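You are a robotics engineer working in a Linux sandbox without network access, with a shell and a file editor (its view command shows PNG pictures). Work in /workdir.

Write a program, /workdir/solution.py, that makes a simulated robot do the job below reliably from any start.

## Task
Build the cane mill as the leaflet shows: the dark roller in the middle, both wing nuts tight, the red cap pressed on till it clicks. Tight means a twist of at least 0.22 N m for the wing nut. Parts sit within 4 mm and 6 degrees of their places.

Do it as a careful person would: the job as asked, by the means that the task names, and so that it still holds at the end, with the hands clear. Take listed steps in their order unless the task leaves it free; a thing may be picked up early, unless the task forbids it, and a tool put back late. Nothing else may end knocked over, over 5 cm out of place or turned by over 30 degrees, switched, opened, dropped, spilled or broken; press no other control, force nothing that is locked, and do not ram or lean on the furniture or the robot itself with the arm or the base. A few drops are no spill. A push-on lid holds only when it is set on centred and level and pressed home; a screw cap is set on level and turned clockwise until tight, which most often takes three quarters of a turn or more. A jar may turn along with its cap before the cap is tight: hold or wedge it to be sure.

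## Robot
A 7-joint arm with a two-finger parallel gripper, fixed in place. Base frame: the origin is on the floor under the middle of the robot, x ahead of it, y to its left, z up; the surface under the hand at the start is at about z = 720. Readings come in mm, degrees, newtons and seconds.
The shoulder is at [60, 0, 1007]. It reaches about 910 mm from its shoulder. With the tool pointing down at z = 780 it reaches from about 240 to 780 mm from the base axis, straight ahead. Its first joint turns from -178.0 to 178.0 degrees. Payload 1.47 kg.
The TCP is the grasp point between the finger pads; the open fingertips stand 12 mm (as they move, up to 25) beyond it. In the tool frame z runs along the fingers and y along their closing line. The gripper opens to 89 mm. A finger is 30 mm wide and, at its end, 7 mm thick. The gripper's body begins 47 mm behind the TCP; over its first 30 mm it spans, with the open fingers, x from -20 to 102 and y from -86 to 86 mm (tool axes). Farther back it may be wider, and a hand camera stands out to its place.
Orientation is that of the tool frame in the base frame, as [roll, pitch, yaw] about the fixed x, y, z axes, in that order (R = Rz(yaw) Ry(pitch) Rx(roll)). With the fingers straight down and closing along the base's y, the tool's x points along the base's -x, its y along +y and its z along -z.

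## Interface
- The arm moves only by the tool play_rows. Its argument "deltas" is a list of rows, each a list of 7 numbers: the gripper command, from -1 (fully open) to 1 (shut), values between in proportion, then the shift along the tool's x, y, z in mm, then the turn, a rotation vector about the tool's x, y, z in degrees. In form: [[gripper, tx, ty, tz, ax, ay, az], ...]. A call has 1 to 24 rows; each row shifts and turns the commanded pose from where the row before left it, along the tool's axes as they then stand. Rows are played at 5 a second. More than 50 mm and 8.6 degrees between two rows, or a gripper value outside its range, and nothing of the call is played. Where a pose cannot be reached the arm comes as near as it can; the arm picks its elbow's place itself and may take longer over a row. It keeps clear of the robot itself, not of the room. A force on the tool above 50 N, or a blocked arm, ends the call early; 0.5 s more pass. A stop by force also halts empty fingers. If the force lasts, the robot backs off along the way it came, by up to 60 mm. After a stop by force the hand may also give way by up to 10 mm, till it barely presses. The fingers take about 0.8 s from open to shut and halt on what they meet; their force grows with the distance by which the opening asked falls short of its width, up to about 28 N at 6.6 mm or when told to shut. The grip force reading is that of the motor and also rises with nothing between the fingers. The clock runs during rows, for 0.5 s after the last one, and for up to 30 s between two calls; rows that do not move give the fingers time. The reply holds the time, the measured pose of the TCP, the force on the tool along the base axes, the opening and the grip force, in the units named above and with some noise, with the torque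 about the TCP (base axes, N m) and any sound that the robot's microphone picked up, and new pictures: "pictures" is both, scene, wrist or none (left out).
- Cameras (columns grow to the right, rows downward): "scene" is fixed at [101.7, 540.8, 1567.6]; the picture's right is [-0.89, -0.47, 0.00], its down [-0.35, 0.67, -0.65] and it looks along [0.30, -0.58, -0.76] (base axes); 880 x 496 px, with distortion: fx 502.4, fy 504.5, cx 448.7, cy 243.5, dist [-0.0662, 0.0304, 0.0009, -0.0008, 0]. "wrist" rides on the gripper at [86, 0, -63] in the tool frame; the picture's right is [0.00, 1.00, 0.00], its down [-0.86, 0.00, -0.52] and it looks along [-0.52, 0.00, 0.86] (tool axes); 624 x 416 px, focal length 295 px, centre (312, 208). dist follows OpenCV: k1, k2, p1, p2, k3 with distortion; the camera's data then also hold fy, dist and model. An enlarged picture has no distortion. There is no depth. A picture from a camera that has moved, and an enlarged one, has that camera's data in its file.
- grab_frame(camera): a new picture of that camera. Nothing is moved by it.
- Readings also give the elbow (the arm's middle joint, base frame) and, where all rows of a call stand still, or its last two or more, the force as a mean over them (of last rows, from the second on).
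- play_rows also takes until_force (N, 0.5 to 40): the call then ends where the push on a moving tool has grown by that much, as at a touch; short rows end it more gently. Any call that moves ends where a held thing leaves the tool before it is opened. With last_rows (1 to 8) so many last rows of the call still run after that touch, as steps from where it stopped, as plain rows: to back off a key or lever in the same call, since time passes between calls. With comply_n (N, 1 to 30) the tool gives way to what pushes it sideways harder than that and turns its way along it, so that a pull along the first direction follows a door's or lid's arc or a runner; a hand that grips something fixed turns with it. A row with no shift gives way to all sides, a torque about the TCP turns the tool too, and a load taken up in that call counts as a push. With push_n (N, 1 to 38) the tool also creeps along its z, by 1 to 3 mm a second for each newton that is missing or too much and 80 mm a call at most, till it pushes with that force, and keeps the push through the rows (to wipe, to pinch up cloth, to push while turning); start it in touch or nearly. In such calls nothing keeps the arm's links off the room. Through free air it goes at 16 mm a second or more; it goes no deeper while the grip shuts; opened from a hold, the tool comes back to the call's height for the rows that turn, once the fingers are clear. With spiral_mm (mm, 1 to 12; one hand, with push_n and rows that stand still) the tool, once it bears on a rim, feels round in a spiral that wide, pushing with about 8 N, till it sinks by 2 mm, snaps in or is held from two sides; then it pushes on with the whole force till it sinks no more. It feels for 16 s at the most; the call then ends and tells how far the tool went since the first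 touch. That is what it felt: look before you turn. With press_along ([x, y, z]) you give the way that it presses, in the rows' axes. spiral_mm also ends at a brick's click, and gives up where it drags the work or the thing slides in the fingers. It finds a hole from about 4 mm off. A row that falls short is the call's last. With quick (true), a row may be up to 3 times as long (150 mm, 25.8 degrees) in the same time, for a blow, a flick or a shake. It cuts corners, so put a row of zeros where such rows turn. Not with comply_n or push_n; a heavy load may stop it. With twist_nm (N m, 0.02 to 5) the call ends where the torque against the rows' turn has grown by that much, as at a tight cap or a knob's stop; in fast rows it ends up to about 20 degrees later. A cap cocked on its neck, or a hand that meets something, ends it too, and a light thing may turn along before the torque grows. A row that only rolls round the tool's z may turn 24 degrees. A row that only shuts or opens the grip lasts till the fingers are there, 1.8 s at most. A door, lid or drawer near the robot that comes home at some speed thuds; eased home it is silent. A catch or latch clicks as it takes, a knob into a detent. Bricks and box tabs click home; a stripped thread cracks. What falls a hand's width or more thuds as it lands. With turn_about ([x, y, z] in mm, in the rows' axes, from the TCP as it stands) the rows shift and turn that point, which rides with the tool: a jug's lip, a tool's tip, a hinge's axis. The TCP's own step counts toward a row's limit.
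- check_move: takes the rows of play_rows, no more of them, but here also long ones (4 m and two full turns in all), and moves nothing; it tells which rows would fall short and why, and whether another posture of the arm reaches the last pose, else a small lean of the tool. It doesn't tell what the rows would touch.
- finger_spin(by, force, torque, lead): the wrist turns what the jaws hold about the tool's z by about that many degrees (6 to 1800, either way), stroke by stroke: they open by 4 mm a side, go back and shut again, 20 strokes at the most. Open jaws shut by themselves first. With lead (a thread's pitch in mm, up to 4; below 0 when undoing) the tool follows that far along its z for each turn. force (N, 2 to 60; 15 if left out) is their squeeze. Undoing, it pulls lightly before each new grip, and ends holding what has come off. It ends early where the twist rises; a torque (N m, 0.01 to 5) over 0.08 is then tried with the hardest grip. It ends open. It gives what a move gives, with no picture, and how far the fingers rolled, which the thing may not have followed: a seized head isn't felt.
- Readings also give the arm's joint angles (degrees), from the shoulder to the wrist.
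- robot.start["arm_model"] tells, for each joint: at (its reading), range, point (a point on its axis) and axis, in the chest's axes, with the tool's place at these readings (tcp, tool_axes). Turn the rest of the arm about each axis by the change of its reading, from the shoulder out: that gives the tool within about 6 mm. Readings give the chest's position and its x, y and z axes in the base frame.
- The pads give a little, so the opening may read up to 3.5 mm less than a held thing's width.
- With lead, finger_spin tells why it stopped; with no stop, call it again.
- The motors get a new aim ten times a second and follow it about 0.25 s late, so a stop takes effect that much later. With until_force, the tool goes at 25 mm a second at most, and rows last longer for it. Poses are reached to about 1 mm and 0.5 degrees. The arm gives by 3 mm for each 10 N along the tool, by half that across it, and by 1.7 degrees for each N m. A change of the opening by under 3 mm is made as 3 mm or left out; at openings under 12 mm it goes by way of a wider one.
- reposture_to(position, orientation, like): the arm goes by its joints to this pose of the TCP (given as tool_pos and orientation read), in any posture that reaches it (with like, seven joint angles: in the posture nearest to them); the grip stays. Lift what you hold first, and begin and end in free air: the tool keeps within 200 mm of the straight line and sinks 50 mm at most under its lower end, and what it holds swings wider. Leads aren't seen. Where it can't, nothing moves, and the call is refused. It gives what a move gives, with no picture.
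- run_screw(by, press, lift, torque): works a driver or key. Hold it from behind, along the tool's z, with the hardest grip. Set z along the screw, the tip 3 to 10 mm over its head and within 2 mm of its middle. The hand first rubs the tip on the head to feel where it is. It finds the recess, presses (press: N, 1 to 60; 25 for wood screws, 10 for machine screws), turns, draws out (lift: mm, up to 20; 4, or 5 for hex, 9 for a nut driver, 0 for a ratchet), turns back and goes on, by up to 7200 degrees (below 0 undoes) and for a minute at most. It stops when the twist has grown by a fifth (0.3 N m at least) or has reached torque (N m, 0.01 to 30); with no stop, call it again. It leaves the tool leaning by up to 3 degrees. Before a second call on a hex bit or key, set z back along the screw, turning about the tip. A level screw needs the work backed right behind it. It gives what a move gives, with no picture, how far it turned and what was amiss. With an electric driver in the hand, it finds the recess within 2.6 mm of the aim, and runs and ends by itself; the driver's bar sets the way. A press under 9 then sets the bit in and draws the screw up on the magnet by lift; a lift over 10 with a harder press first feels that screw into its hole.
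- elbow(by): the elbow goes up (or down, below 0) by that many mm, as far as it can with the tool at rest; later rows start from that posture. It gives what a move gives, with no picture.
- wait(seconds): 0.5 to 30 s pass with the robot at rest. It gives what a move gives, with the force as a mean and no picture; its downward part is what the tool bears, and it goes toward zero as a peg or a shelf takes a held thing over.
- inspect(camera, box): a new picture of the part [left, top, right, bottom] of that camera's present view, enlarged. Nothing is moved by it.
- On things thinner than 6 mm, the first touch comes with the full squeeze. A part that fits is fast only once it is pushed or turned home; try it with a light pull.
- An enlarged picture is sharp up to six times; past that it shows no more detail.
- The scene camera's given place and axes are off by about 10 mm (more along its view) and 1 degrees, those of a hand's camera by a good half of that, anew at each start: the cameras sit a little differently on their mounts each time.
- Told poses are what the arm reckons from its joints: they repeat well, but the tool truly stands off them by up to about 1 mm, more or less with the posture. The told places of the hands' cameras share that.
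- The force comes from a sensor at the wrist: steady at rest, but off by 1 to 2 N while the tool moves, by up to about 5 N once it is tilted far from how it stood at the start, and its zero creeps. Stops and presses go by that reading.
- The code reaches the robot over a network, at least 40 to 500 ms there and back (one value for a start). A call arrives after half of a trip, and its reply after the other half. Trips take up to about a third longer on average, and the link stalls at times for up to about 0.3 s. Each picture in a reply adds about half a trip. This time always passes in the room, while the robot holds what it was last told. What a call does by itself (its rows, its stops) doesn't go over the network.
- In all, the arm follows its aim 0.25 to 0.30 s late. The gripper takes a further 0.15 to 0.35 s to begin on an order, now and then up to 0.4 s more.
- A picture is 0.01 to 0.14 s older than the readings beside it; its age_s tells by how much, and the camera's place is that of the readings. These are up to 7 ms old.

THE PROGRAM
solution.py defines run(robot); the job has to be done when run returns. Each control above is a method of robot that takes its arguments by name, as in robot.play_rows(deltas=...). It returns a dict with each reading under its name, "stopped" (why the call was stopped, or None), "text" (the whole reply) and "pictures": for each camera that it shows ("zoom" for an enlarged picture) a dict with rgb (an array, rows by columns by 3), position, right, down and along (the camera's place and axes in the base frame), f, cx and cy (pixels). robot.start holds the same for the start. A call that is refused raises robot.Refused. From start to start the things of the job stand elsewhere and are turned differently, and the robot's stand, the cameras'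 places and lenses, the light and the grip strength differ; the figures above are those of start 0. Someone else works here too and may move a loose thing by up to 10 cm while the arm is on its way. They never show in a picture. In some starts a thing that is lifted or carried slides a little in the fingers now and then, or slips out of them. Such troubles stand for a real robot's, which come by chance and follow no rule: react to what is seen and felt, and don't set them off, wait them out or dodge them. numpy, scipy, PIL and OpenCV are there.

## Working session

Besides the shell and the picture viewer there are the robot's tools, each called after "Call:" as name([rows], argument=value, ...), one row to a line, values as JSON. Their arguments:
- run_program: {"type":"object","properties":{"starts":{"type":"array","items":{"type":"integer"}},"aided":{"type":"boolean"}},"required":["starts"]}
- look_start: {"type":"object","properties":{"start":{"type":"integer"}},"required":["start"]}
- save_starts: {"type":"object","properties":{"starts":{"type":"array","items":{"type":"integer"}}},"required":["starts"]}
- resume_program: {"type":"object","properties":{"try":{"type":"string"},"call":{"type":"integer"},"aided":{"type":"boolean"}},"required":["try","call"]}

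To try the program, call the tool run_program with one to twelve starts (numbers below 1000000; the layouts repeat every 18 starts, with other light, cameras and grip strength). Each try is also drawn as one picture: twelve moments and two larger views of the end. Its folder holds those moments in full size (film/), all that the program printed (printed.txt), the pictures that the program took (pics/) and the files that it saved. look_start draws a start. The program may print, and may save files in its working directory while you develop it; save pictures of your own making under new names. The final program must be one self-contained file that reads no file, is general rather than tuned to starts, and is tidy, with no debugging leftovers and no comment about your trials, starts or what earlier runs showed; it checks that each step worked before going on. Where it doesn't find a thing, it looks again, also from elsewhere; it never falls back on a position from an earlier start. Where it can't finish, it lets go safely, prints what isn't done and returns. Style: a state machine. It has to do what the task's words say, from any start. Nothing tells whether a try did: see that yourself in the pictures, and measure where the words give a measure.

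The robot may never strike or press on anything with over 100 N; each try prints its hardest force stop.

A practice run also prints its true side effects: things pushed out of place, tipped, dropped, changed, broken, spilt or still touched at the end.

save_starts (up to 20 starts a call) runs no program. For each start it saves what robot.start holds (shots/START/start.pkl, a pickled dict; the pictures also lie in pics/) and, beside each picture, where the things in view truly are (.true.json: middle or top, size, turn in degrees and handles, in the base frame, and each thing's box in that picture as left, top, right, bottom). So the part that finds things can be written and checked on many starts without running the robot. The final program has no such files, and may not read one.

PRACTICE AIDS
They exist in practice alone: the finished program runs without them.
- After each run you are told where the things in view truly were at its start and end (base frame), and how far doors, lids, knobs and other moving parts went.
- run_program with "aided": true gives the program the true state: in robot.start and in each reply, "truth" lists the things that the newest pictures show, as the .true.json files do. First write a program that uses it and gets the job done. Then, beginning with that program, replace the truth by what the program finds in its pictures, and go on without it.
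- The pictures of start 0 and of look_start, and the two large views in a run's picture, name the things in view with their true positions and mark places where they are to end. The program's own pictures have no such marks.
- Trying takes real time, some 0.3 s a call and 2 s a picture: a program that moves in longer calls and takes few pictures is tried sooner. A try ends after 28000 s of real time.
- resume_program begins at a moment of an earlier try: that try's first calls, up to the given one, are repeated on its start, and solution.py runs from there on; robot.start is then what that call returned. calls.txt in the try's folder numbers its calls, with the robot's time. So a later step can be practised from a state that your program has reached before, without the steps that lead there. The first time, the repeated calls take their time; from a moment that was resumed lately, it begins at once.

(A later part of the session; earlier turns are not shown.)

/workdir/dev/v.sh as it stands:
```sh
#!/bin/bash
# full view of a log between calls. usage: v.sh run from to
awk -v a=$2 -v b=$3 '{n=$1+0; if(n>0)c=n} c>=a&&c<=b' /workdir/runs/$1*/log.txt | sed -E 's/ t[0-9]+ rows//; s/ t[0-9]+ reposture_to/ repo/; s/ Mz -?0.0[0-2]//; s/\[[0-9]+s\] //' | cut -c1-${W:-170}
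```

View /workdir/runs/041_start104/film.png

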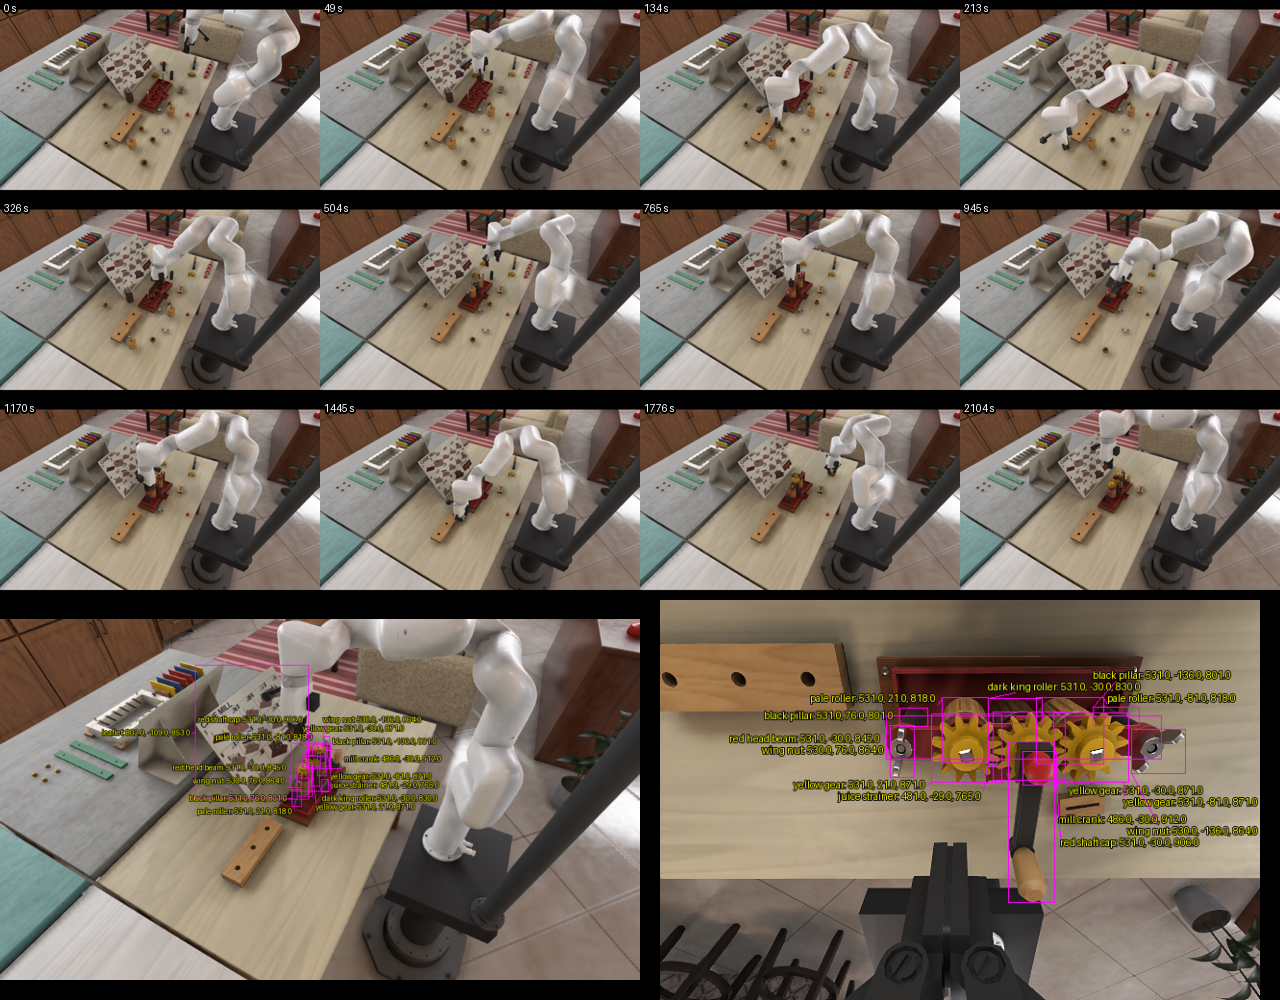

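```bash
cd /workdir/dev; W=200 ./v.sh 041_start90 590 650; echo; W=200 ./v.sh 041_start104 1015 1040
```

```text
  591 repo -> at [475.8 150.4 992.9] F [-1.9 0.5 -0.4] Mz -0.22 w 88.80 
  593 review rack0.88 moved []
  found [wing nut [438.4 279.5 730.7]@89 s0.81] missing [] leads []
593 CHOOSE right wing nut
  plan wing nut [438.4 279.5 730.7]@89 build=False g3 hc3.6 c7.2 lean 56/3 spin 8/-5 to [446.6 281.8 756.2]
593 LOCATE right wing nut
  594 repo -> at [490.5 238.5 993.4] F [-1.3 0.5 0.] Mz -0.10 w 88.80 
  596 review wing0.76 rack0.81 moved []
  597 repo -> at [427. 271.5 1000.4] F [-1.7 0.6 0.] Mz -0.18 w 88.80 
  598 8r z92 -> at [426.8 271. 838.9] e[-0.5 -0.5 0.1] F [-1.9 0.6 0.1] Mz -0.23 w 88.80 
  599 fit wing_nut s 0.65 d(tool) [-0.5 0.5 1.2] rot [-0.3 1.6 0.3]
  599 fit wing_nut s 0.66 d(tool) [0.6 -0.7 0.1] rot [-1. -0.3 0.2]
  599 fit wing_nut s 0.62 d(tool) [-0.6 0.4 4.7] rot [-2.3 0.2 0.1]
  599 fit wing_nut s 0.51 d(tool) [-1.3 1.1 6.1] rot [-3.6 0.5 -0.8]
  599 fit wing_nut s 0.76 d(tool) [-0.1 0.6 -0.2] rot [-0.1 0. 0.1]
599 PICK right wing nut
  600 3r z0 -> at [426.9 271. 839.] e[-0.4 -0.5 0.2] F [-2.1 0.7 0.3] Mz -0.23 w 58.80 
  601 1r z0 -> at [427. 271.1 837.8] e[-0.1 0.4 0.7] F [-2.1 0.6 0.3] Mz -0.22 w 58.80 
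  602 13r z49 {uf: 8} -> at [427. 271. 746.9] e[-0.1 0.3 -0.2] F [-2.1 0.8 0.1] Mz -0.23 w 58.80 
  603 3r z0 -> at [426.7 270.3 747.2] F [-2. -0.1 5.4] Mz -0.21 w 13.20 @1: the held thing left the tool
  604 3r z0 -> at [426.6 270.4 747.3] e[-0.1 0.1 0.1] F [-2.1 0.5 0.6] Mz -0.20 w 58.40 
604 TROUBLE in pick: the wing nut is not between the fingers
604 RECOVER right wing nut
  605 10r z-137 -> at [426.2 270.3 1000.8] e[-0.5 -0. -0.1] F [-1.9 0.6 0.4] Mz -0.21 w 58.40 
605 SEARCH right wing nut
  606 3r z0 -> at [426.4 270.2 1000.7] e[-0.3 -0.1 -0.2] F [-1.9 0.7 0.3] Mz -0.21 w 88.80 
  607 repo -> at [296. 331.1 993.4] F [-1.5 0.9 0.2] Mz -0.12 w 88.80 
  610 repo -> at [486.6 313.2 993.3] F [-0.6 0.6 0.4] w 88.80 
  613 repo -> at [446.3 127. 993.4] F [-2. 0.3 0.1] Mz -0.25 w 88.80 
  615 review rack0.88 moved []
  found [wing nut [440. 294. 729.4]@90 s0.82] missing [] leads []
615 CHOOSE right wing nut
  plan wing nut [440. 294. 729.4]@90 build=False g3 hc2.0 c6.7 lean 0/60 spin -153/-2 to [417.6 289.1 748.9]
615 LOCATE right wing nut
  616 repo -> at [414.7 356. 993.3] F [-0.8 0.8 0.4] Mz -0.05 w 88.80 
  618 review wing0.79 moved []
  619 repo -> at [433.1 292.9 996.6] F [-0.4 0.6 0.2] w 88.80 
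  620 8r z162 -> at [433.3 292.8 835.1] e[0.1 0.1 0.] F [-0.6 0.9 -0.6] w 88.80 
  621 fit wing_nut s 0.73 d(tool) [0.6 -0.1 -0.4] rot [-0.1 0. 0.3]
  621 fit wing_nut s 0.80 d(tool) [-0.8 0.2 -1.9] rot [1.2 1.4 -0.1]
  621 fit wing_nut s 0.78 d(tool) [-0.3 0.3 3.6] rot [1.2 0. 0.3]
  621 fit wing_nut s 0.77 d(tool) [0.2 0.3 8.7] rot [0.9 -2. 0.8]
  621 fit wing_nut s 0.84 d(tool) [0. 0.1 -0.] rot [0. 0. 0.]
621 PICK right wing nut
  622 3r z0 -> at [433.3 292.9 835.3] e[0.1 0.2 0.2] F [-0.7 0.7 0.] w 58.80 
  623 1r z-2 -> at [433.1 292.1 836.] e[0.2 -0.5 -0.6] F [-0.6 0.5 0.2] w 58.80 
  624 13r z90 {uf: 8} -> at [433.3 292.1 746.2] e[0.3 -0.4 -0.4] F [-0.6 0.4 0.] w 58.80 
  625 3r z0 -> at [436. 293.7 753.1] e[3. 1.2 6.5] F [0.1 -1.1 7.4] Mz -0.03 w 28.80 
  626 3r z0 -> at [435.6 293.8 753.5] e[2.6 1.3 6.9] F [-0.8 0.4 0.3] w 58.40 
626 TROUBLE in pick: the wing nut is not between the fingers
626 RECOVER right wing nut
  627 10r z-245 -> at [433.7 295.2 991.8] e[-1.8 1.4 -6.7] F [-0.7 0.7 -0.3] w 58.40 
627 SEARCH right wing nut
  628 3r z0 -> at [433.5 295.2 991.7] e[-0.2 0. -0.1] F [-0.7 0.7 -0.3] w 88.80 
  629 repo -> at [282.8 336.2 993.2] F [-1.4 0.7 0.2] Mz -0.10 w 88.80 
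  632 repo -> at [457.4 307.7 993.6] F [-1.2 0.4 0.1] Mz -0.07 w 88.80 
  635 repo -> at [440.6 132.4 993.1] F [-2.3 0.5 -0.2] Mz -0.29 w 88.80 
  found [wing nut [441.2 301.7 731.5]@89 s0.79] missing [] leads []
637 CHOOSE right wing nut
  plan wing nut [441.2 301.7 731.5]@89 build=False g3 hc3.6 c7.2 lean 32/27 spin -149/-2 to [415.1 286.9 750.1]
637 LOCATE right wing nut
  638 repo -> at [493.8 263.1 993.3] F [-1.3 0.4 0.1] Mz -0.09 w 88.80 
  640 review wing0.78 moved []
  641 repo -> at [435.3 300.6 1002.1] F [-0.7 0.4 0.5] Mz -0.04 w 88.80 
  642 8r z136 -> at [435.6 300.9 840.6] e[0.3 -0. -0.1] F [-0.8 0.9 -0.] Mz -0.06 w 88.80 
  643 fit wing_nut s 0.75 d(tool) [-0. 0.3 1.5] rot [-0.1 0.5 -0.6]
  643 fit wing_nut s 0.76 d(tool) [-0.3 -1. -0.8] rot [2.1 0.3 -0.9]
  643 fit wing_nut s 0.66 d(tool) [1.2 1.7 2.9] rot [0.5 0.6 -0.4]
  643 fit wing_nut s 0.39 d(tool) [0.6 1. 1.5] rot [-2.1 -0.9 0.2]
  643 fit wing_nut s 0.86 d(tool) [-0.1 -0. 0.] rot [0. 0. 0.]
643 PICK right wing nut
  644 3r z0 -> at [435.5 301. 840.8] e[0.2 0.1 0.1] F [-1. 0.7 0.5] Mz -0.05 w 58.80 
  645 1r z1 -> at [435.2 300.8 839.7] e[-0.2 -0.3 0.5] F [-0.8 0.7 0.6] Mz -0.06 w 58.80 
  646 13r z75 {uf: 8} -> at [435.7 301.1 749.2] e[0.3 -0.1 -0.] F [-0.9 0.7 0.5] Mz -0.07 w 58.80 
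  647 3r z0 -> at [435.6 301.1 749.2] e[0.2 -0.1 -0.] F [-0.9 0.7 0.5] Mz -0.06 w 43.30 
647 SET_DOWN right wing nut
  way HIGH
  648 10r z-212 -> part [-125.5 383.2 263.] yaw 98.2 tilt 90.0 e[-0.2 -0.6 0.3] F [-1. 0.7 0.6] Mz -0.06 w 43.30 
  649 repo -> part [-157.8 372.1 258.2] yaw -32.1 tilt 29.9 F [-1.1 0.6 -0.2] Mz -0.09 w 43.30 
  650 9r z203 -> part [-158.3 372.4 30.7] yaw -32.1 tilt 30.0 e[-0.3 0.5 0.3] F [-0.8 0.5 0.1] Mz -0.08 w 43.30 

  1015 review red_0.90 rack0.93 moved []
  1016 repo -> at [393.4 333.3 1031.9] F [0.3 -0.1 0.2] w 88.80 stops so far: 1, the hardest at 52 N
  1017 8r z193 -> at [392.6 332.2 837.9] e[-0.5 -0.7 -0.2] F [0.6 0.2 -0.2] w 88.80 stops so far: 1, the hardest at 52 N
  1018 fit red_cap s 0.96 d(tool) [-0.6 0.3 -0.5] rot [0.3 0.1 -1.2]
  1018 fit red_cap s 0.96 d(tool) [-0.3 -0.1 0.] rot [-0. 0. -0.]
1018 PICK red cap
  1019 3r z0 -> at [392.7 332.3 838.2] e[-0.4 -0.6 0.1] F [0.2 0.1 0.2] w 36.80 stops so far: 1, the hardest at 52 N
  1020 1r z-0 -> at [392. 331.6 837.8] e[-0.5 -0.6 -0.7] F [0.4 -0.2 0.4] w 36.80 stops so far: 1, the hardest at 52 N
  1021 13r z90 {uf: 8} -> at [392.6 331.8 748.4] e[0.1 -0.4 -0.1] F [0. 0. 0.7] w 36.80 stops so far: 1, the hardest at 52 N
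  1022 3r z0 -> at [392.4 331.7 748.3] e[-0.1 -0.5 -0.2] F [0.1 0. 0.5] w 20.80 stops so far: 1, the hardest at 52 N
1022 SEAT red cap
  way low 24 z [53 53 64 153 197 215 241 236]
  1023 24r z-208 -> part [0.1 -0.6 208.3] yaw 179.9 tilt 0.1 e[-0.3 -0.7 -0.2] F [0.2 -0.1 0.6] w 20.80 stops so far: 1, the hardest at 52 N
  1024 2r z0 -> part [0.1 -0.6 208.2] yaw 179.8 tilt 0.1 e[-0.3 -0.7 -0.3] F [0.2 -0.1 0.5] w 20.80 stops so far: 1, the hardest at 52 N
  1025 fit red_cap s 0.96 d(tool) [0.6 -0.1 -1.] rot [-0.1 -0.3 -0.1]
  1026 1r z14 -> part [-0.8 -0.5 194.9] yaw 179.8 tilt 0.1 e[-0.8 -0.5 -0.4] F [0.1 0. 0.3] w 20.80 stops so far: 1, the hardest at 52 N
  1027 10r z19 {uf: 6} -> part [0.4 -0.2 181.1] yaw 179.8 tilt 0.1 F [-0.3 0.3 1.2] w 20.80 stops so far: 1, the hardest at 52 N | @9: touch
  1028 3r z0 -> at [531.3 -29.8 927.9] e[0.5 -0.2 -0.] F [0.1 0.1 0.4] w 28.10 stops so far: 1, the hardest at 52 N
1028 PRESS red cap
  1029 2r z-16 -> at [531.3 -29.6 944.1] e[0.3 0. 0.2] F [-0.1 0. 0.1] w 28.10 stops so far: 1, the hardest at 52 N
  1030 3r z0 -> at [531.1 -29.7 943.8] e[0.1 -0.1 -0.1] F [-0. -0.1 0.2] w 0.00 stops so far: 1, the hardest at 52 N
  1031 7r z9 {uf: 3} -> at [531.5 -29.6 940.] F [-0.1 0.1 1.] w 0.00 stops so far: 1, the hardest at 52 N | @4: touch
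  1032 10r z0 {push_n: 12, comply_n: 2} -> at [532.8 -29.3 940.] F [-1.4 0.3 10.8] w 0.00 stops so far: 1, the hardest at 52 N
  1033 10r z0 {push_n: 19, comply_n: 2} -> at [533. -29.4 938.8] F [-2.4 0.1 17.8] w 0.00 heard: snap | stops so far: 1, the hardest at 52 N
  1034 10r z-36 -> at [530.1 -30. 963.2] e[-2.9 -0.6 -11.9] F [0.2 -0.1 0.1] w 0.00 stops so far: 1, the hardest at 52 N
1034 CHECK red cap
  1035 6r z-68 -> at [530. -29.4 1031.4] e[-0.1 0.6 -0.2] F [0.3 0.1 0.2] w 0.00 stops so far: 1, the hardest at 52 N
  1037 4r z0 -> at [530.9 30.4 1031.3] e[0.7 0.4 -0.3] F [0.2 0. 0.4] w 0.00 stops so far: 1, the hardest at 52 N
  1038 fit red_cap s 0.92 d(tool) [0.9 -0.2 1.3] rot [-0.1 1.9 0.7]
1038 CHOOSE red cap
```

```bash
cd /workdir/dev; W=200 ./v.sh 041_start91 733 765; echo;  W=200 ./v.sh 041_start104 652 690; echo; W=200 ./v.sh 041_start91 470 485
```

```text
  733 repo -> at [343.1 -448.5 993.7] F [0.2 0.7 0.6] Mz -0.06 w 88.40 
  735 review gear0.86 red_0.93 moved []
  736 repo -> at [381.5 -394.7 997.5] F [-0.3 1.1 0.5] w 88.40 
  737 7r z149 -> at [381.8 -394.8 847.6] e[0.4 1. -0.3] F [0. 0.7 0.2] w 88.40 
  738 fit gear s 0.85 d(tool) [1. -0.9 0.2] rot [0. -0. 0.1]
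  738 fit gear s 0.88 d(tool) [-0.1 0.1 -0.] rot [-0. 0. 0.]
738 PICK right gear
  739 3r z0 -> at [381.8 -394.9 847.8] e[0.4 0.9 -0.1] F [-0.4 0.9 0.5] w 42.80 
  740 1r z-0 -> at [382.3 -395.6 847.8] e[-0.4 0.4 -0.5] F [-0.3 1. 0.6] Mz -0.03 w 42.80 
  741 13r z90 {uf: 8} -> at [382.6 -395.9 758.3] e[-0.1 0.1 0.] F [-0.4 1.1 0.5] w 42.80 
  742 3r z0 -> at [382.6 -395.9 758.4] e[-0.1 0.1 0.1] F [-0.3 0.9 0.5] w 0.00 
  743 3r z0 -> at [382.6 -395.9 758.4] e[-0.1 0.1 0.1] F [-0.3 0.9 0.5] w 42.50 
743 TROUBLE in pick: the gear is not between the fingers
743 RECOVER right gear
  744 10r z-239 -> at [382.8 -395.8 997.8] e[0.1 0.2 0.5] F [-0.5 0.4 0.6] Mz -0.03 w 42.50 
744 SEARCH right gear
  745 3r z0 -> at [382.9 -395.8 997.3] e[0.2 0.2 0.] F [-0.3 0.4 0.6] Mz -0.03 w 88.70 
  746 repo -> at [428.4 -250.6 993.5] F [1.5 0.7 0.2] Mz -0.20 w 88.70 
  749 repo -> at [405.9 -425.1 993.8] F [-0.1 0.6 0.7] Mz -0.04 w 88.70 
  752 repo -> at [231.9 -410.6 993.2] F [0.4 0.5 1.1] Mz -0.09 w 88.70 
  754 review red_0.91 moved []
  found [gear [426.2 -430.7 731.]@0 s0.94] missing [] leads []
754 CHOOSE right gear
  plan gear [426.2 -430.7 731.]@0 build=True g0 hc0.0 c0.5 lean 0/0 spin -26/39 to [530.6 -181.5 898.4]
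754 LOCATE right gear
  755 repo -> at [476.5 -390.4 993.3] F [0.6 0.6 0.] Mz -0.06 w 88.70 
  757 review gear0.86 cran0.88 moved []
  758 repo -> at [426.4 -430.3 997.4] F [-0.3 0.7 0.6] w 88.70 
  759 7r z149 -> at [425.9 -430.1 847.7] e[-0.3 0.6 -0.2] F [-0.1 0.6 0.1] w 88.70 
  760 fit gear s 0.84 d(tool) [-0.1 0.3 -0.] rot [-0. -0. -0.]
  760 fit gear s 0.88 d(tool) [-0.1 0. 0.] rot [0. 0. 0.]
760 PICK right gear
  761 3r z0 -> at [426. -430.2 847.9] e[-0.2 0.5 0.] F [-0.1 0.8 0.3] w 43.20 
  762 1r z-0 -> at [426. -430.2 847.9] e[0.2 0.7 -0.1] F [-0.3 0.8 0.1] w 43.20 
  763 13r z90 {uf: 8} -> at [426.2 -429.9 757.9] e[0.4 1. -0.1] F [-0.2 0.3 0.8] w 43.20 
  764 3r z0 -> at [426.2 -430. 758.2] e[0.4 0.9 0.2] F [-0.5 0.5 0.8] w 26.90 
764 SEAT right gear
  way low 21 z [63 63 93 153 185 219 219 227 251 222]
  765 23r z-184 -> part [0.3 -50.3 183.4] yaw 105.1 tilt 0.1 e[0.2 0.7 -0.4] F [0. 0.7 -1.8] w 26.90 

  652 4r z0 -> at [516.2 18.5 996.7] e[0.6 -0.1 -0.8] F [0.4 -0.6 0.3] w 12.00 stops so far: 1, the hardest at 52 N
  653 fit wing_nut s 0.87 d(tool) [-0.1 -0.3 -0.8] rot [0.2 0.6 -0.4]
653 CHOOSE right wing nut
  plan wing nut [442. 86.4 729.3]@90 build=False g1 hc2.0 c8.2 lean 0/60 spin -131/0 to [385.2 325.2 748.9]
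653 LOCATE right wing nut
  654 3r z0 -> at [516.3 18.6 996.7] e[0.7 -0. -0.8] F [0.3 -0.3 0.2] w 88.80 stops so far: 1, the hardest at 52 N
  655 repo -> at [444.4 152.7 993.6] F [0.5 0.1 -0.3] w 88.80 stops so far: 1, the hardest at 52 N
  657 review red_0.74 wing0.84 moved []
  658 repo -> at [436.4 90. 997.8] F [0.2 -0.3 0.4] Mz 0.03 w 88.80 stops so far: 1, the hardest at 52 N
  659 8r z162 -> at [436.4 90.4 835.3] e[-0.1 0. 0.3] F [0.7 -0.2 -0.3] w 88.80 stops so far: 1, the hardest at 52 N
  660 fit wing_nut s 0.71 d(tool) [0.5 -0.2 -0.3] rot [-0.8 -0.5 2.]
  660 fit wing_nut s 0.81 d(tool) [-0.4 -0.5 -2.] rot [-1.2 0. 2.2]
  660 fit wing_nut s 0.80 d(tool) [-0.5 0.3 3.6] rot [-1.6 -0.7 1.9]
  660 fit wing_nut s 0.79 d(tool) [-0.6 1.1 9.3] rot [-1.9 -1. 1.6]
  660 fit wing_nut s 0.82 d(tool) [-0.1 -0.1 0.] rot [-0. -0. -0.1]
660 PICK right wing nut
  661 3r z0 -> at [436.3 90.3 835.2] e[-0.2 -0.1 0.2] F [0.2 -0.2 -0.1] w 50.90 stops so far: 1, the hardest at 52 N
  662 1r z-1 -> at [435.5 91. 836.1] e[-0.7 -0.2 -0.3] F [0.3 -0.1 0.2] w 50.90 stops so far: 1, the hardest at 52 N
  663 13r z90 {uf: 8} -> at [435.9 92. 759.3] F [-0.8 -0.3 0.1] w 50.90 stops so far: 1, the hardest at 52 N | @12: touch
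663 TROUBLE in pick: the fingers met something on their way to the wing nut
663 RECOVER right wing nut
  664 10r z-238 -> at [436.2 91.5 998.1] e[-0. 0.3 0.6] F [0.1 -0.4 -0.2] w 50.90 stops so far: 1, the hardest at 52 N
664 SEARCH right wing nut
  665 3r z0 -> at [436.3 91.6 997.9] e[0.1 0.4 0.4] F [0.2 -0.2 -0.1] w 88.80 stops so far: 1, the hardest at 52 N
  666 repo -> at [387. 198.7 993.2] F [0.6 -0.1 -0.1] w 88.80 stops so far: 1, the hardest at 52 N
  669 repo -> at [500. 99.2 994.2] F [0.2 -0.3 0.4] Mz 0.03 w 88.80 stops so far: 1, the hardest at 52 N
  672 repo -> at [441.2 -38.1 993.9] F [0.8 -0.6 0.4] Mz 0.09 w 88.80 stops so far: 1, the hardest at 52 N
  674 review red_0.90 moved []
  found [wing nut [441.8 86.3 729.3]@90 s0.78] missing [] leads []
674 CHOOSE right wing nut
  plan wing nut [441.8 86.3 729.3]@90 build=False g1 hc3.2 c8.7 lean 10/50 spin -130/0 to [384.7 324.7 753.1]
674 LOCATE right wing nut
  675 repo -> at [473.7 28.4 993.3] F [0.5 -0.4 -0.1] Mz 0.05 w 88.80 stops so far: 1, the hardest at 52 N
  677 review red_0.74 wing0.80 moved []
  678 repo -> at [433.7 92.8 999.8] F [0. -0.1 0.1] w 88.80 stops so far: 1, the hardest at 52 N
  679 8r z159 -> at [433.3 92.1 837.3] e[-0.4 -0.1 -0.4] F [0.5 0.1 -0.1] w 88.80 stops so far: 1, the hardest at 52 N
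  680 fit wing_nut s 0.82 d(tool) [0.6 -0.3 -0.1] rot [-0.6 0.5 1.6]
  680 fit wing_nut s 0.85 d(tool) [-0.1 0.2 0.] rot [0. -0. 0.1]
680 PICK right wing nut
  681 3r z0 -> at [433.5 92.2 837.6] e[-0.2 -0. -0.1] F [0.2 -0.1 0.3] w 50.90 stops so far: 1, the hardest at 52 N
  682 1r z-0 -> at [434.6 92.9 837.8] e[0.2 -0.1 -0.2] F [-0.1 -0.1 0.3] w 50.90 stops so far: 1, the hardest at 52 N
  683 13r z89 {uf: 8} -> at [433.7 93. 747.8] e[-0.8 -0. -0.2] F [-2.2 -0.1 1.4] Mz 0.04 w 50.90 stops so far: 1, the hardest at 52 N
  684 3r z0 -> at [434.7 93.1 748.7] e[0.2 0.1 0.7] F [-0.8 -0.2 1.9] w 43.60 stops so far: 1, the hardest at 52 N
684 SET_DOWN right wing nut
  way HIGH
  685 10r z-250 -> part [-79.4 109.1 262.4] yaw 52.3 tilt 89.9 e[-0.6 -0.3 -0.1] F [0.2 -0.2 -0.2] w 43.60 stops so far: 1, the hardest at 52 N
  686 repo -> part [-142. 358.2 257.8] yaw -44.8 tilt 30.2 F [0.4 -0.3 -0.2] Mz 0.08 w 43.60 stops so far: 1, the hardest at 52 N
  687 9r z148 -> part [-142. 357.9 27.4] yaw -45.0 tilt 29.9 e[-0. -0.5 -0.3] F [0.5 -0.4 0.] Mz 0.10 w 43.60 stops so far: 1, the hardest at 52 N
  688 fit wing_nut s 0.77 d(tool) [0.7 0.3 0.1] rot [-0.3 -3.9 0.4]
  689 1r z9 -> part [-142.8 358.1 12.8] yaw -45.0 tilt 30.0 e[-0.4 0.1 0.2] F [-0.1 -0.4 -0.2] Mz 0.05 w 43.60 stops so far: 1, the hardest at 52 N
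  690 9r z6 {uf: 3} -> part [-141.8 357.7 4.9] yaw -45.1 tilt 30.0 F [0.7 -0.5 0.6] Mz 0.13 w 43.60 stops so far: 1, the hardest at 52 N | @6: touch

  470 7r z87 -> at [467.7 194.4 840.3] e[0.4 -0.5 0.7] F [0. 1.2 2.2] Mz -0.08 w 88.70 
  471 fit wing_nut s 0.78 d(tool) [-0.2 0.7 0.3] rot [-0.2 -0.1 0.6]
  471 fit wing_nut s 0.78 d(tool) [0.5 0.1 0.3] rot [1.9 0.2 0.8]
  471 fit wing_nut s 0.78 d(tool) [-0.6 -1.2 4.6] rot [-0.4 -0.9 -0.]
  471 fit wing_nut s 0.63 d(tool) [-1. -1.6 5.9] rot [-1.3 2.2 0.]
  471 fit wing_nut s 0.89 d(tool) [0. 0.1 0.] rot [0. 0. -0.]
471 PICK left wing nut
  472 3r z0 -> at [466.9 195.1 840.2] e[-0.4 0.2 0.6] F [0. 1.3 2.4] Mz -0.11 w 58.80 
  473 1r z-0 -> at [467.4 194.8 840.3] e[0.1 0.5 0.9] F [0.2 1.2 2.5] Mz -0.09 w 58.80 
  474 13r z49 {uf: 8} -> at [467.9 194.9 749.7] e[0.6 0.6 0.3] F [-0.1 1.2 1.9] Mz -0.10 w 58.80 
  475 3r z0 -> at [467.8 194.9 749.8] e[0.5 0.6 0.4] F [-0.1 1.2 2.1] Mz -0.08 w 43.50 
475 SET_DOWN left wing nut
  way HIGH
  476 10r z-138 -> part [-41.9 344.6 263.5] yaw -46.8 tilt 90.1 e[0.5 -0.1 0.8] F [-0.2 1.7 1.8] Mz -0.17 w 43.50 
477 reposture_to REFUSED it found no way there; nothing moved
478 reposture_to REFUSED it found no way there; nothing moved
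  479 repo -> part [126. 295.3 286.6] yaw -66.3 tilt 83.8 F [0.6 1.1 1.2] Mz -0.10 w 43.50 
  480 repo -> part [162.7 281.6 269.6] yaw -73.9 tilt 65.8 F [0.9 1.6 0.2] Mz -0.15 w 43.50 
  481 repo -> part [-123. 444.7 253.2] yaw -44.9 tilt 0.3 F [0.6 1.5 -0.4] Mz 0.05 w 43.50 
  482 9r z194 -> part [-122.2 444.1 21.5] yaw -44.9 tilt 0.1 e[0.3 -0.3 -0.4] F [0.7 1.6 -1.] Mz 0.05 w 43.50 
  483 fit wing_nut s 0.93 d(tool) [-0. 0.4 -1.3] rot [-0. -0.1 -0.1]
  484 1r z12 -> part [-121.7 444.8 8.] yaw -44.8 tilt 0.1 e[0.5 0. 0.] F [0.7 1.5 -0.3] Mz 0.04 w 43.50 
  485 9r z9 {uf: 3} -> part [-121.7 444.9 1.] yaw -44.8 tilt 0.1 F [0.3 1.1 0.2] Mz 0.05 w 43.50 @7: touch
```

```bash
cd /workdir/dev; grep -n -m1 "stops so far" ../runs/041_start104/log.txt | cut -c1-260; grep -E "50 N|above" ../runs/041_start104/stops.txt | head
```

```text
188:  189 t328 rows 10r z0 {push_n: 19, comply_n: 2} -> at [530.3 -79.8 798.5] F [-3.1 0.6 19.6] Mz 0.01 w 18.00 stops so far: 1, the hardest at 52 N | @6: the force on the tool passed its limit at 52 N (the readings are from after the stop)
```

```bash
cd /workdir/dev; cat src/10_geometry.py src/20_shapes.py src/25_kinds.py
```

```text
import enum
import functools
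import itertools
from dataclasses import dataclass

import cv2
import numpy as np
from scipy import ndimage
from scipy.optimize import least_squares
from scipy.spatial import cKDTree
from scipy.spatial.transform import Rotation


class Trouble(Exception):
    """A step did not work out."""


# --------------------------------------------------------------------------------------
# Poses (4 x 4 matrices, mm and degrees) and solid shapes
# --------------------------------------------------------------------------------------

X, Y, UP = np.eye(3)


def wrap(angle, period=360.0):
    return (angle + period / 2) % period - period / 2


def unit(v):
    v = np.asarray(v, float)
    return v / np.maximum(np.linalg.norm(v, axis=-1, keepdims=True), 1e-9)


def heading(v):
    return float(np.degrees(np.arctan2(v[1], v[0])))


def angle_between(a, b):
    return float(np.degrees(np.arccos(np.clip(unit(a) @ unit(b), -1, 1))))


def turn(rotvec):
    return Rotation.from_rotvec(np.asarray(rotvec, float), degrees=True).as_matrix()


def turn_of(R):
    return Rotation.from_matrix(R).as_rotvec(degrees=True)


def pose(p=(0, 0, 0), R=None, yaw=0.0):
    T = np.eye(4)
    T[:3, :3] = turn(UP * yaw) if R is None else R
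    T[:3, 3] = p
    return T


def inverse(T):
    return pose(-T[:3, :3].T @ T[:3, 3], T[:3, :3].T)


def apply(T, points):
    return np.asarray(points, float) @ T[:3, :3].T + T[:3, 3]


def shifted(T, by):
    return pose(T[:3, 3] + by, T[:3, :3])


def turned(T, rotvec, about):
    """The pose T turned about a point, both given in T's parent frame."""
    R = turn(rotvec)
    return pose(about + R @ (T[:3, 3] - about), R @ T[:3, :3])


def sphere(count):
    """Directions spread evenly over the sphere."""
    z, a = np.linspace(-1, 1, 2 * count + 1)[1::2], np.arange(count) * np.pi * (3 - np.sqrt(5))
    return np.c_[np.sqrt(1 - z * z) * np.cos(a), np.sqrt(1 - z * z) * np.sin(a), z]


def circle(r, x=0.0, y=0.0, sides=32):
    a = np.arange(sides) * 2 * np.pi / sides
    return np.c_[x + r * np.cos(a), y + r * np.sin(a)]


def rect(x0, x1, y0, y1):
    (x0, x1), (y0, y1) = sorted((x0, x1)), sorted((y0, y1))
    return np.array([[x0, y0], [x1, y0], [x1, y1], [x0, y1]], float)


def square(side):
    return rect(-side / 2, side / 2, -side / 2, side / 2)


def side_normals(outline):
    d = unit(np.roll(outline, -1, 0) - outline)
    return np.c_[d[:, 1], -d[:, 0], np.zeros(len(d))]


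class Solid:
    """A convex, anticlockwise outline drawn out along z, with or without a through hole."""

    def __init__(self, outline, z0, z1, paint, hole=None, frame=np.eye(4)):
        self.outline, self.z0, self.z1 = np.asarray(outline, float), z0, z1
        self.paint, self.hole, self.frame = paint, hole, frame
        self.corners = apply(frame, [(*p, z) for z in (z0, z1) for p in self.outline])
        self.faces = self._planes(self.outline, [(0, 0, 1, z1), (0, 0, -1, -z0)])
        self.hole_faces = None if hole is None else self._planes(hole, [])

    def _planes(self, outline, ends):
        n = side_normals(outline)
        planes = np.array([*np.c_[n, np.sum(n[:, :2] * outline, 1)], *ends])
        n = planes[:, :3] @ self.frame[:3, :3].T
        return n, planes[:, 3] + n @ self.frame[:3, 3]

    def edges(self, spacing):
        """Samples on the edges: rows of point, direction, both faces' normals, sharpness."""
        rows = []
        for outline, sign in ((self.outline, 1), (self.hole, -1)):
            if outline is None:
                continue
            normals, sharp = sign * side_normals(outline), len(outline) < 12
            for i, (a, b) in enumerate(zip(outline, np.roll(outline, -1, 0))):
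                lines = [((*a, self.z1), (*b, self.z1), UP, True),
                         ((*a, self.z0), (*b, self.z0), -UP, True)]
                if sign > 0:
                    lines.append(((*a, self.z0), (*a, self.z1), normals[i - 1], sharp))
                for start, end, other, is_sharp in lines:
                    run = np.subtract(end, start)
                    count = max(1, int(round(np.linalg.norm(run) / spacing)))
                    for t in (np.arange(count) + 0.5) / count:
                        rows.append([*(start + t * run), *unit(run), *normals[i], *other, is_sharp])
        rows = np.array(rows, float)
        for k in range(0, 12, 3):
            rows[:, k:k + 3] = rows[:, k:k + 3] @ self.frame[:3, :3].T
        rows[:, :3] += self.frame[:3, 3]
        return rows

    def blocks(self, points, eye):
        """Which of the points this solid hides from the eye."""
        rays = unit(eye - points)

        def span(normals, offsets):
            rate = rays @ normals.T
            rate[np.abs(rate) < 1e-9] = 1e-9
            t = (offsets - points @ normals.T) / rate
            return np.where(rate < 0, t, -1e9).max(1), np.where(rate > 0, t, 1e9).min(1)

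        enter, leave = span(*self.faces)
        enter = np.maximum(enter, 0.0)
        leave = np.minimum(leave, np.linalg.norm(eye - points, axis=1))
        through = leave - enter
        if self.hole is not None:
            h0, h1 = span(*self.hole_faces)
            through -= np.maximum(0.0, np.minimum(leave, h1) - np.maximum(enter, h0))
        return through > 0.8

    def distance(self, points):
        """Distance of the points from the solid with its hole filled; below 0 inside."""
        d = points @ self.faces[0].T - self.faces[1]
        side, end = d[:, :-2].max(1), d[:, -2:].max(1)
        return np.where((side > 0) & (end > 0), np.hypot(side, end), np.maximum(side, end))


def box(x0, x1, y0, y1, z0, z1, paint):
    return Solid(rect(x0, x1, y0, y1), z0, z1, paint)


def disc(r, z0, z1, paint, bore=None, x=0.0, y=0.0):
    return Solid(circle(r, x, y), z0, z1, paint, None if bore is None else circle(bore, x, y))


class Shape:
    """A rigid thing made of solids."""

    def __init__(self, solids, spacing=2.0):
        self.solids, self.spacing = solids, spacing
        self.corners = np.vstack([s.corners for s in solids])
        self.middle = (self.corners.min(0) + self.corners.max(0)) / 2
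        self.radius = float(np.linalg.norm(self.corners - self.middle, axis=1).max())

    def edges(self):
        """The solids' edge samples, less those that lie in a joint between two solids."""
        rows = np.vstack([s.edges(self.spacing) for s in self.solids])
        p, n1, n2 = rows[:, :3], rows[:, 6:9], rows[:, 9:12]
        free = [self.distance(p + 0.3 * (a * n1 + b * n2), holes=True) > 0
                for a, b in ((1, 1), (1, -1), (-1, 1))]
        seam = free[0] & (free[1] != free[2]) | ~free[0] & ~free[1] & ~free[2]
        return rows[~seam | (rows[:, 12] == 0) & free[0]]

    def samples(self):
        """Points a few mm apart on the edges."""
        points = self.edges[:, :3]
        return points[np.unique(np.round(points / 3.5), axis=0, return_index=True)[1]]

    def filling(self):
        """Some points inside."""
        points = np.random.default_rng(0).uniform(self.corners.min(0), self.corners.max(0), (2000, 3))
        return points[self.distance(points, holes=True) < 0][:100]

    def nearest(self, points, most):
        """The least distance of the points from the shape, counted up to most."""
        half = np.ptp(self.corners, axis=0) / 2
        points = points[np.all(np.abs(points - self.middle) < half + most, axis=1)]
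        return min(most, self.distance(points).min()) if len(points) else most

    def distance(self, points, holes=False):
        nearest = np.full(len(points), 1e9)
        for s in self.solids:
            d = s.distance(points)
            if holes and s.hole is not None:
                d = np.maximum(d, -(points @ s.hole_faces[0].T - s.hole_faces[1]).max(1))
            nearest = np.minimum(nearest, d)
        return nearest

    def hides(self, points, eye):
        rays = unit(eye - points)
        near = np.linalg.norm(np.cross(self.middle - points, rays), axis=1) < self.radius
        hidden = np.zeros(len(points), bool)
        for s in self.solids:
            todo = np.flatnonzero(near & ~hidden)
            if not len(todo):
                break
            hidden[todo] = s.blocks(points[todo], eye)
        return hidden

    def seen_edges(self, eye):
        """Indices of the edge samples that show from the eye (in the shape's own frame)."""
        e = self.edges
        rays = eye - e[:, :3]
        a, b = np.sum(rays * e[:, 6:9], 1) > 0, np.sum(rays * e[:, 9:12], 1) > 0
        index = np.flatnonzero(np.where(e[:, 12] > 0, a | b, a != b))
        lifted = e[index, :3] + 0.1 * (e[index, 6:9] + e[index, 9:12])
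        return index[~self.hides(lifted, eye)]

    def sketches(self):
        """Directions to look from, and for each a few of the edge samples that show from there."""
        directions = sphere(300)
        seen = [self.seen_edges(self.middle + 400 * d) for d in directions]
        return cKDTree(directions), self.edges[[s[np.linspace(0, len(s) - 1, 70).astype(int)] for s in seen], :6]


def gap(a, b, most):
    """The distance between two bodies, each a (shape, pose), counted up to most."""
    (first, second), T = (a[0], b[0]), inverse(b[1]) @ a[1]
    if np.linalg.norm(apply(T, first.middle) - second.middle) > first.radius + second.radius + most:
        return most
    return min(second.nearest(apply(T, first.samples), most),
               first.nearest(apply(inverse(T), second.samples), most))


def heights(body):
    """The lowest and the highest level of a body."""
    z = apply(body[1], body[0].corners)[:, 2]
    return z.min(), z.max()


# --------------------------------------------------------------------------------------
# The kit, the hand and what else stands on the table
# --------------------------------------------------------------------------------------

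TABLE = 720.0
SOCKET_PITCH, STUD_Y, SLOT_X = 51.0, 106.0, -49.5
FLOOR, BOSS = 25.7, 44.2        # the levels of the base's tray and of the bosses in it
RACK_HOLES = (-78.0, 0.0, 78.0)
SIDES = (1, -1)


def base_shape():
    """x points away from the spout, y along the row of sockets."""
    solids = [box(-62, 62, -150, 150, 0, 12.5, "plate"), box(-52, 52, -130, 130, 12.5, FLOOR, "red"),
              box(47, 52, -130, 130, FLOOR, 40.7, "red"), box(-87, -52, -22, 22, 22.7, FLOOR, "red")]
    solids += [disc(18, FLOOR, BOSS, "red", bore=11, y=k * SOCKET_PITCH) for k in (-1, 0, 1)]
    for s in SIDES:
        solids += [box(-52, 47, s * 125, s * 130, FLOOR, 40.7, "red"),
                   box(-52, -47, s * 28, s * 125, FLOOR, 40.7, "red"),
                   box(-87, -57.9, s * 18, s * 22, FLOOR, 34.7, "red"),
                   box(SLOT_X - 8.4, SLOT_X + 8.4, s * 22.8, s * 28, FLOOR, 46.7, "red"),
                   box(SLOT_X - 8.4, SLOT_X - 2.6, s * 18, s * 22.8, FLOOR, 46.7, "red"),
                   box(SLOT_X + 2.6, SLOT_X + 8.4, s * 18, s * 22.8, FLOOR, 46.7, "red"),
                   disc(14, FLOOR, BOSS, "red", y=s * STUD_Y), disc(4, BOSS, 142.7, "steel", y=s * STUD_Y)]
    return Shape(solids)


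def roller_shape(paint, square_top, pin_top=None):
    solids = [disc(24, 22, 82, paint), disc(7, 0, 22, "steel"), disc(7, 82, 107, "steel"),
              Solid(square(9.6), 107, square_top, "steel")]
    return Shape(solids + ([disc(3.4, square_top, pin_top, "steel")] if pin_top else []), 1.5)


def beam_shape():
    return Shape([disc(21, 0, 12, "red", bore=11, x=k * SOCKET_PITCH) for k in (-1, 0, 1)]
                 + [disc(15, 0, 12, "red", bore=4.5, x=s * STUD_Y) for s in SIDES]
                 + [box(s * a, s * b, -13.7, 13.7, 0, 12, "red")
                    for s in SIDES for a, b in ((15, 36), (66, 100))])


def gear_shape():
    tooth = [(18.9, -3.5), (25, -2.7), (28.7, -1.2), (28.7, 1.2), (25, 2.7), (18.9, 3.5)]
    return Shape([Solid(circle(19.9), 0, 11.6, "yellow", square(10.2)),
                  Solid(circle(13.4), 11.6, 22, "yellow", square(10.2))]
                 + [Solid(tooth, 0, 11.6, "yellow", frame=pose(yaw=30 * k)) for k in range(12)], 1.5)


def nut_shape():
    wing = [(7, 2.6), (16.6, 7.8), (21.6, 17), (21, 22), (18.7, 24.3), (12.4, 24.2), (7, 12.4)]
    return Shape([disc(9.3, 0, 12.8, "steel", bore=4.2)]
                 + [Solid(wing, -2.5, 2.5, "steel", frame=pose(yaw=a) @ pose(R=turn(X * 90)))
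                    for a in (0, 180)], 1.0)


BASE, BEAM, GEAR, NUT = base_shape(), beam_shape(), gear_shape(), nut_shape()
KING, PALE = roller_shape("dark", 145, 156), roller_shape("wood", 132)
SHAFTS = {roller: Shape(roller.solids[2:], 0.7) for roller in (KING, PALE)}
BUSH = Shape([disc(15.9, 14.4, 23, "brass", bore=7.9), disc(10.2, 0, 14.4, "brass", bore=7.3)], 1.2)
PILLAR = Shape([disc(12.4, 0, 75, "black", bore=5.0)], 1.5)
CAP = Shape([disc(10.3, 0, 10, "red", bore=3.4), disc(10.3, 10, 12.5, "red")], 1.0)
STRAINER = Shape([box(-22.5, 22.5, -1.95, 1.95, 0, 38, "steel")], 1.0)
CRANK = Shape([Solid(square(24), 0, 16, "black", square(10.2)), box(12, 82, -8.6, 8.6, 7, 15, "black"),
               disc(11, 0, 16, "black", x=88), disc(10.8, 16, 60, "wood", x=88)], 1.5)
HOLDER = Shape([Solid(rect(-32, 32, -18, 18), 0, 16.3, "wood", rect(-24, 24, -3, 3))])
RACK = Shape([Solid(rect(-35, 35, y - 39 + 2 * (y < 0), y + 39 - 2 * (y > 0)), 0, 28, "wood",
                    circle(7.2, 0, y)) for y in RACK_HOLES], 3.0)
LEAFLET = Shape([Solid(rect(0, 302, -208, 208), -3, 0, "paper", frame=pose((0, 0, 8), turn(Y * -60)))], 6.0)
ROBOT_COLUMN = Shape([disc(70, 500, 1090, "paper", x=60)], 10.0)

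NOMINAL_HAND_EYE = pose((86.0, 0.0, -63.7), turn((0, -31.14, 0)) @ turn((0, 0, 90)))


def fingertip(opening):
    """How far the fingertips stand beyond the TCP."""
    return float(np.sqrt(55.0 ** 2 - (opening / 2 - 9.0) ** 2) - 29.9)


@functools.lru_cache(maxsize=64)
def finger_shape(opening, grown=0.0):
    """Both fingers, in the tool's frame."""
    tip, inner = fingertip(opening), opening / 2
    return Shape([solid for s in SIDES for solid in (
        box(-15 - grown, 15 + grown, s * (inner - grown), s * (inner + 7 + grown),
            tip - 40, tip + grown, "black"),
        box(-9 - grown, 9 + grown, s * (inner + 4), s * (inner + 14 + grown),
            tip - 45, tip - 6, "black"),
        box(-15 - grown, 15 + grown, s * (inner + 2), s * (inner + 36), tip - 70, tip - 38, "black"))])


@functools.lru_cache(maxsize=64)
def hand_shape(opening):
    """The hand behind the fingers: knuckles, palm, body and camera."""
    inner = opening / 2
    knuckles = [box(-8, 8, s * (inner + 2), s * max(inner + 42, 56), -100, fingertip(opening) - 60, "black")
                for s in SIDES]
    return Shape(knuckles + [box(*limits, "black") for limits in (
        (-20, 20, -50, 50, -80, -47), (-38, 38, -50, 50, -160, -80), (-52, -27, -17, 17, -120, -80),
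        (72, 106, -16, 16, -85, -50), (30, 85, -8, 8, -115, -70))], 4.0)


@dataclass(frozen=True)
class Grip:
    """Where the pads can take a part: round a point, closing along the part's x or y."""
    at: tuple
    width: float
    bites: tuple            # how far the fingertips may reach past that point, best first
    across: tuple = (0, 1, 0)
    round: bool = False     # whether they may close along any other level line, too
    lifts: bool = True      # else the part would swing out of them, and may only be slid


@dataclass(frozen=True, eq=False)
class Kind:
    name: str
    shape: Shape
    count: int = 1
    period: int = 0         # the turn about its z after which it is the same; 0 if it is round
    rests: tuple = (np.eye(3),)     # how it may lie on the table; the usual way first
    grips: tuple = ()       # the first is the one to build it in with
    rights: float = 0.0     # a tilt from which it falls upright when it is let go
    reversible: bool = False        # whether it is the same upside down

    @property
    def paint(self):
        return self.shape.solids[0].paint


@dataclass(eq=False)
class Thing:
    kind: Kind
    pose: np.ndarray
    built_in: bool = False

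    @property
    def body(self):
        return self.kind.shape, self.pose

    @property
    def middle(self):
        return apply(self.pose, self.kind.shape.middle)

    @property
    def tilt(self):
        return angle_between(self.pose[:3, 2], UP)

    def settled(self):
        """Its pose on the table, if that is much like its pose; else its pose."""
        error = min((self.tilt - angle_between(R[:, 2], UP) for R in self.kind.rests), key=abs)
        R = turn(unit(np.cross(self.pose[:3, 2], UP)) * error) @ self.pose[:3, :3]
        T = resting(self.kind.shape, R, *self.middle[:2])
        return T if abs(error) < 8 and abs(apply(T, self.kind.shape.middle)[2] - self.middle[2]) < 3 else self.pose


def tilts(*angles, roll=0.0):
    return tuple(turn(X * angle) @ turn(UP * roll) for angle in angles)


def roller_kind(name, shape, count):
    return Kind(name, shape, count, 90, tilts(0, 90, 75, 60, 45),
                (Grip((0, 0, 122), 9.6, (13,)), Grip((0, 0, 60), 48, (12, 7), round=True)))


NUT_ROLL = 19.0         # how far a lying nut can roll before a wing meets the table

MILL = Kind("base", BASE, period=360)
STAND, SHEET = Kind("rack", RACK, period=180), Kind("leaflet", LEAFLET, period=360)
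BLOCK = Kind("strainer holder", HOLDER, period=180)
STRAINERS = Kind("strainer", STRAINER, 1, 180, tilts(0, 90),
                 (Grip((0, 0, 30), 3.9, (14, 8)), Grip((0, 0, 30), 45, (9, 5, 0.7), (1, 0, 0))))
BUSHES = Kind("bush", BUSH, 6, 0, tilts(0, 180, 90, 68),
              (Grip((0, 0, 18.7), 31.8, (12.5, 8, 3), round=True), Grip((0, 0, 4), 20.4, (7, 4), round=True)))
KINGS, PALES = roller_kind("dark roller", KING, 1), roller_kind("pale roller", PALE, 2)
PILLARS = Kind("pillar", PILLAR, 2, 0, tilts(0, 90), (Grip((0, 0, 60), 24.8, (16, 11, 6), round=True),),
               reversible=True)
BEAMS = Kind("head beam", BEAM, 1, 180, tilts(0, 90),
             (Grip((0, 0, 6), 42, (4, 1.5), round=True), Grip((0, 0, 6), 12, (4, -6), (0, 0, 1)),
              *(Grip((s * STUD_Y, 0, 6), 30, (4, 1.5), round=True, lifts=False) for s in SIDES)),
             rights=60, reversible=True)
NUTS = Kind("wing nut", NUT, 2, 180, tilts(90, 0, 118.5) + tilts(90, roll=NUT_ROLL) + tilts(90, roll=-NUT_ROLL),
            (Grip((0, 0, 19), 5, (4.5,)), Grip((0, 0, 19), 43, (8, 5, 3.3), (1, 0, 0)),
             *(Grip((0, 0, 19), 42.6, (8,), tuple(turn(UP * s * NUT_ROLL) @ X)) for s in SIDES),
             Grip((0, 0, 12.1), 24.3, (7, 4), (0, 0, 1))), rights=30)
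GEARS = Kind("gear", GEAR, 3, 90, tilts(0, 180, 90),
             (Grip((0, 0, 18), 26.8, (5, 2), round=True), Grip((0, 0, 6), 57.4, (9, 4, 1.5), round=True)), rights=66)
CRANKS = Kind("crank", CRANK, 1, 360, tilts(0, 90, -90),
              (Grip((0, 0, 8), 24, (5.5,)), Grip((88, 0, 40), 21.6, (9, 5), round=True),
               Grip((0, 0, 8), 16, (9, 5), (0, 0, 1))))
CAPS = Kind("red cap", CAP, 1, 0, tilts(0, 90, 180),
            tuple(Grip((0, 0, z), 20.6, (5.5, 2), round=True) for z in (8.5, 3.5)), rights=45)
# In the order in which they are looked for: what is plain to see first.
LOOSE_KINDS = (STAND, GEARS, BEAMS, CRANKS, PILLARS, KINGS, PALES, BLOCK, BUSHES, CAPS, STRAINERS, NUTS)


def resting(shape, R, x=0.0, y=0.0, level=TABLE):
    """The pose of a shape that rests on a level, turned by R, with its middle over x, y."""
    middle = R @ shape.middle
    return pose((x - middle[0], y - middle[1], level - (shape.corners @ R[2]).min()), R)


@dataclass(frozen=True, eq=False)
class Step:
    """A step of the leaflet."""
    name: str
    kind: Kind
    place: np.ndarray       # in the base's frame
    entries: tuple          # the heights over its place at which the part meets a rim or a tip
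    caught: float = 0.0     # if it goes over a roller's shaft: the height at which it guides that shaft
    release: float = 0.0    # the height at which the fingers have to let go of it
    pressed: float = 0.0    # if it is a push fit: the height from which it can be pressed home


def leaflet_steps():
    rows = (("middle", 0), ("left", 1), ("right", -1))

    def at(row, z):
        """Neighbouring gears mesh when their squares differ by half a tooth."""
        return pose((0, row * SOCKET_PITCH, z), yaw=15 * abs(row))

    return [
        Step("strainer", STRAINERS, pose((SLOT_X, 0, FLOOR), yaw=90), (21,)),
        *(Step(f"{n} lower bush", BUSHES, at(k, 30.4), (14.4,), 0, 10, 14.6) for n, k in rows),
        *(Step(f"{n} roller", PALES if k else KINGS, at(k, 32.3), (22,)) for n, k in rows),
        *(Step(f"{n} pillar", PILLARS, pose((0, k * STUD_Y, BOSS)), (98,)) for n, k in rows[1:]),
        Step("head beam", BEAMS, pose((0, 0, 119.2), yaw=90), (68, 23)),
        *(Step(f"{n} upper bush", BUSHES, at(k, 117.5), (*((46.4,) if k else (70.4, 59.4)), 21.4, 14.4),
               30, 10, 14.6) for n, k in rows),
        *(Step(f"{n} wing nut", NUTS, pose((0, k * STUD_Y, 131.2)), (11.5,)) for n, k in rows[1:]),
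        *(Step(f"{n} gear", GEARS, at(k, 140.5), (23.5, 11.6) if k else (47.5, 36.5), 15)
          for n, k in rows),
        Step("crank", CRANKS, pose((0, 0, 162.5), yaw=180), (25.5, 14.5), 5),
        Step("red cap", CAPS, pose((0, 0, 180.8)), (7.5,), pressed=6.5),
    ]
```

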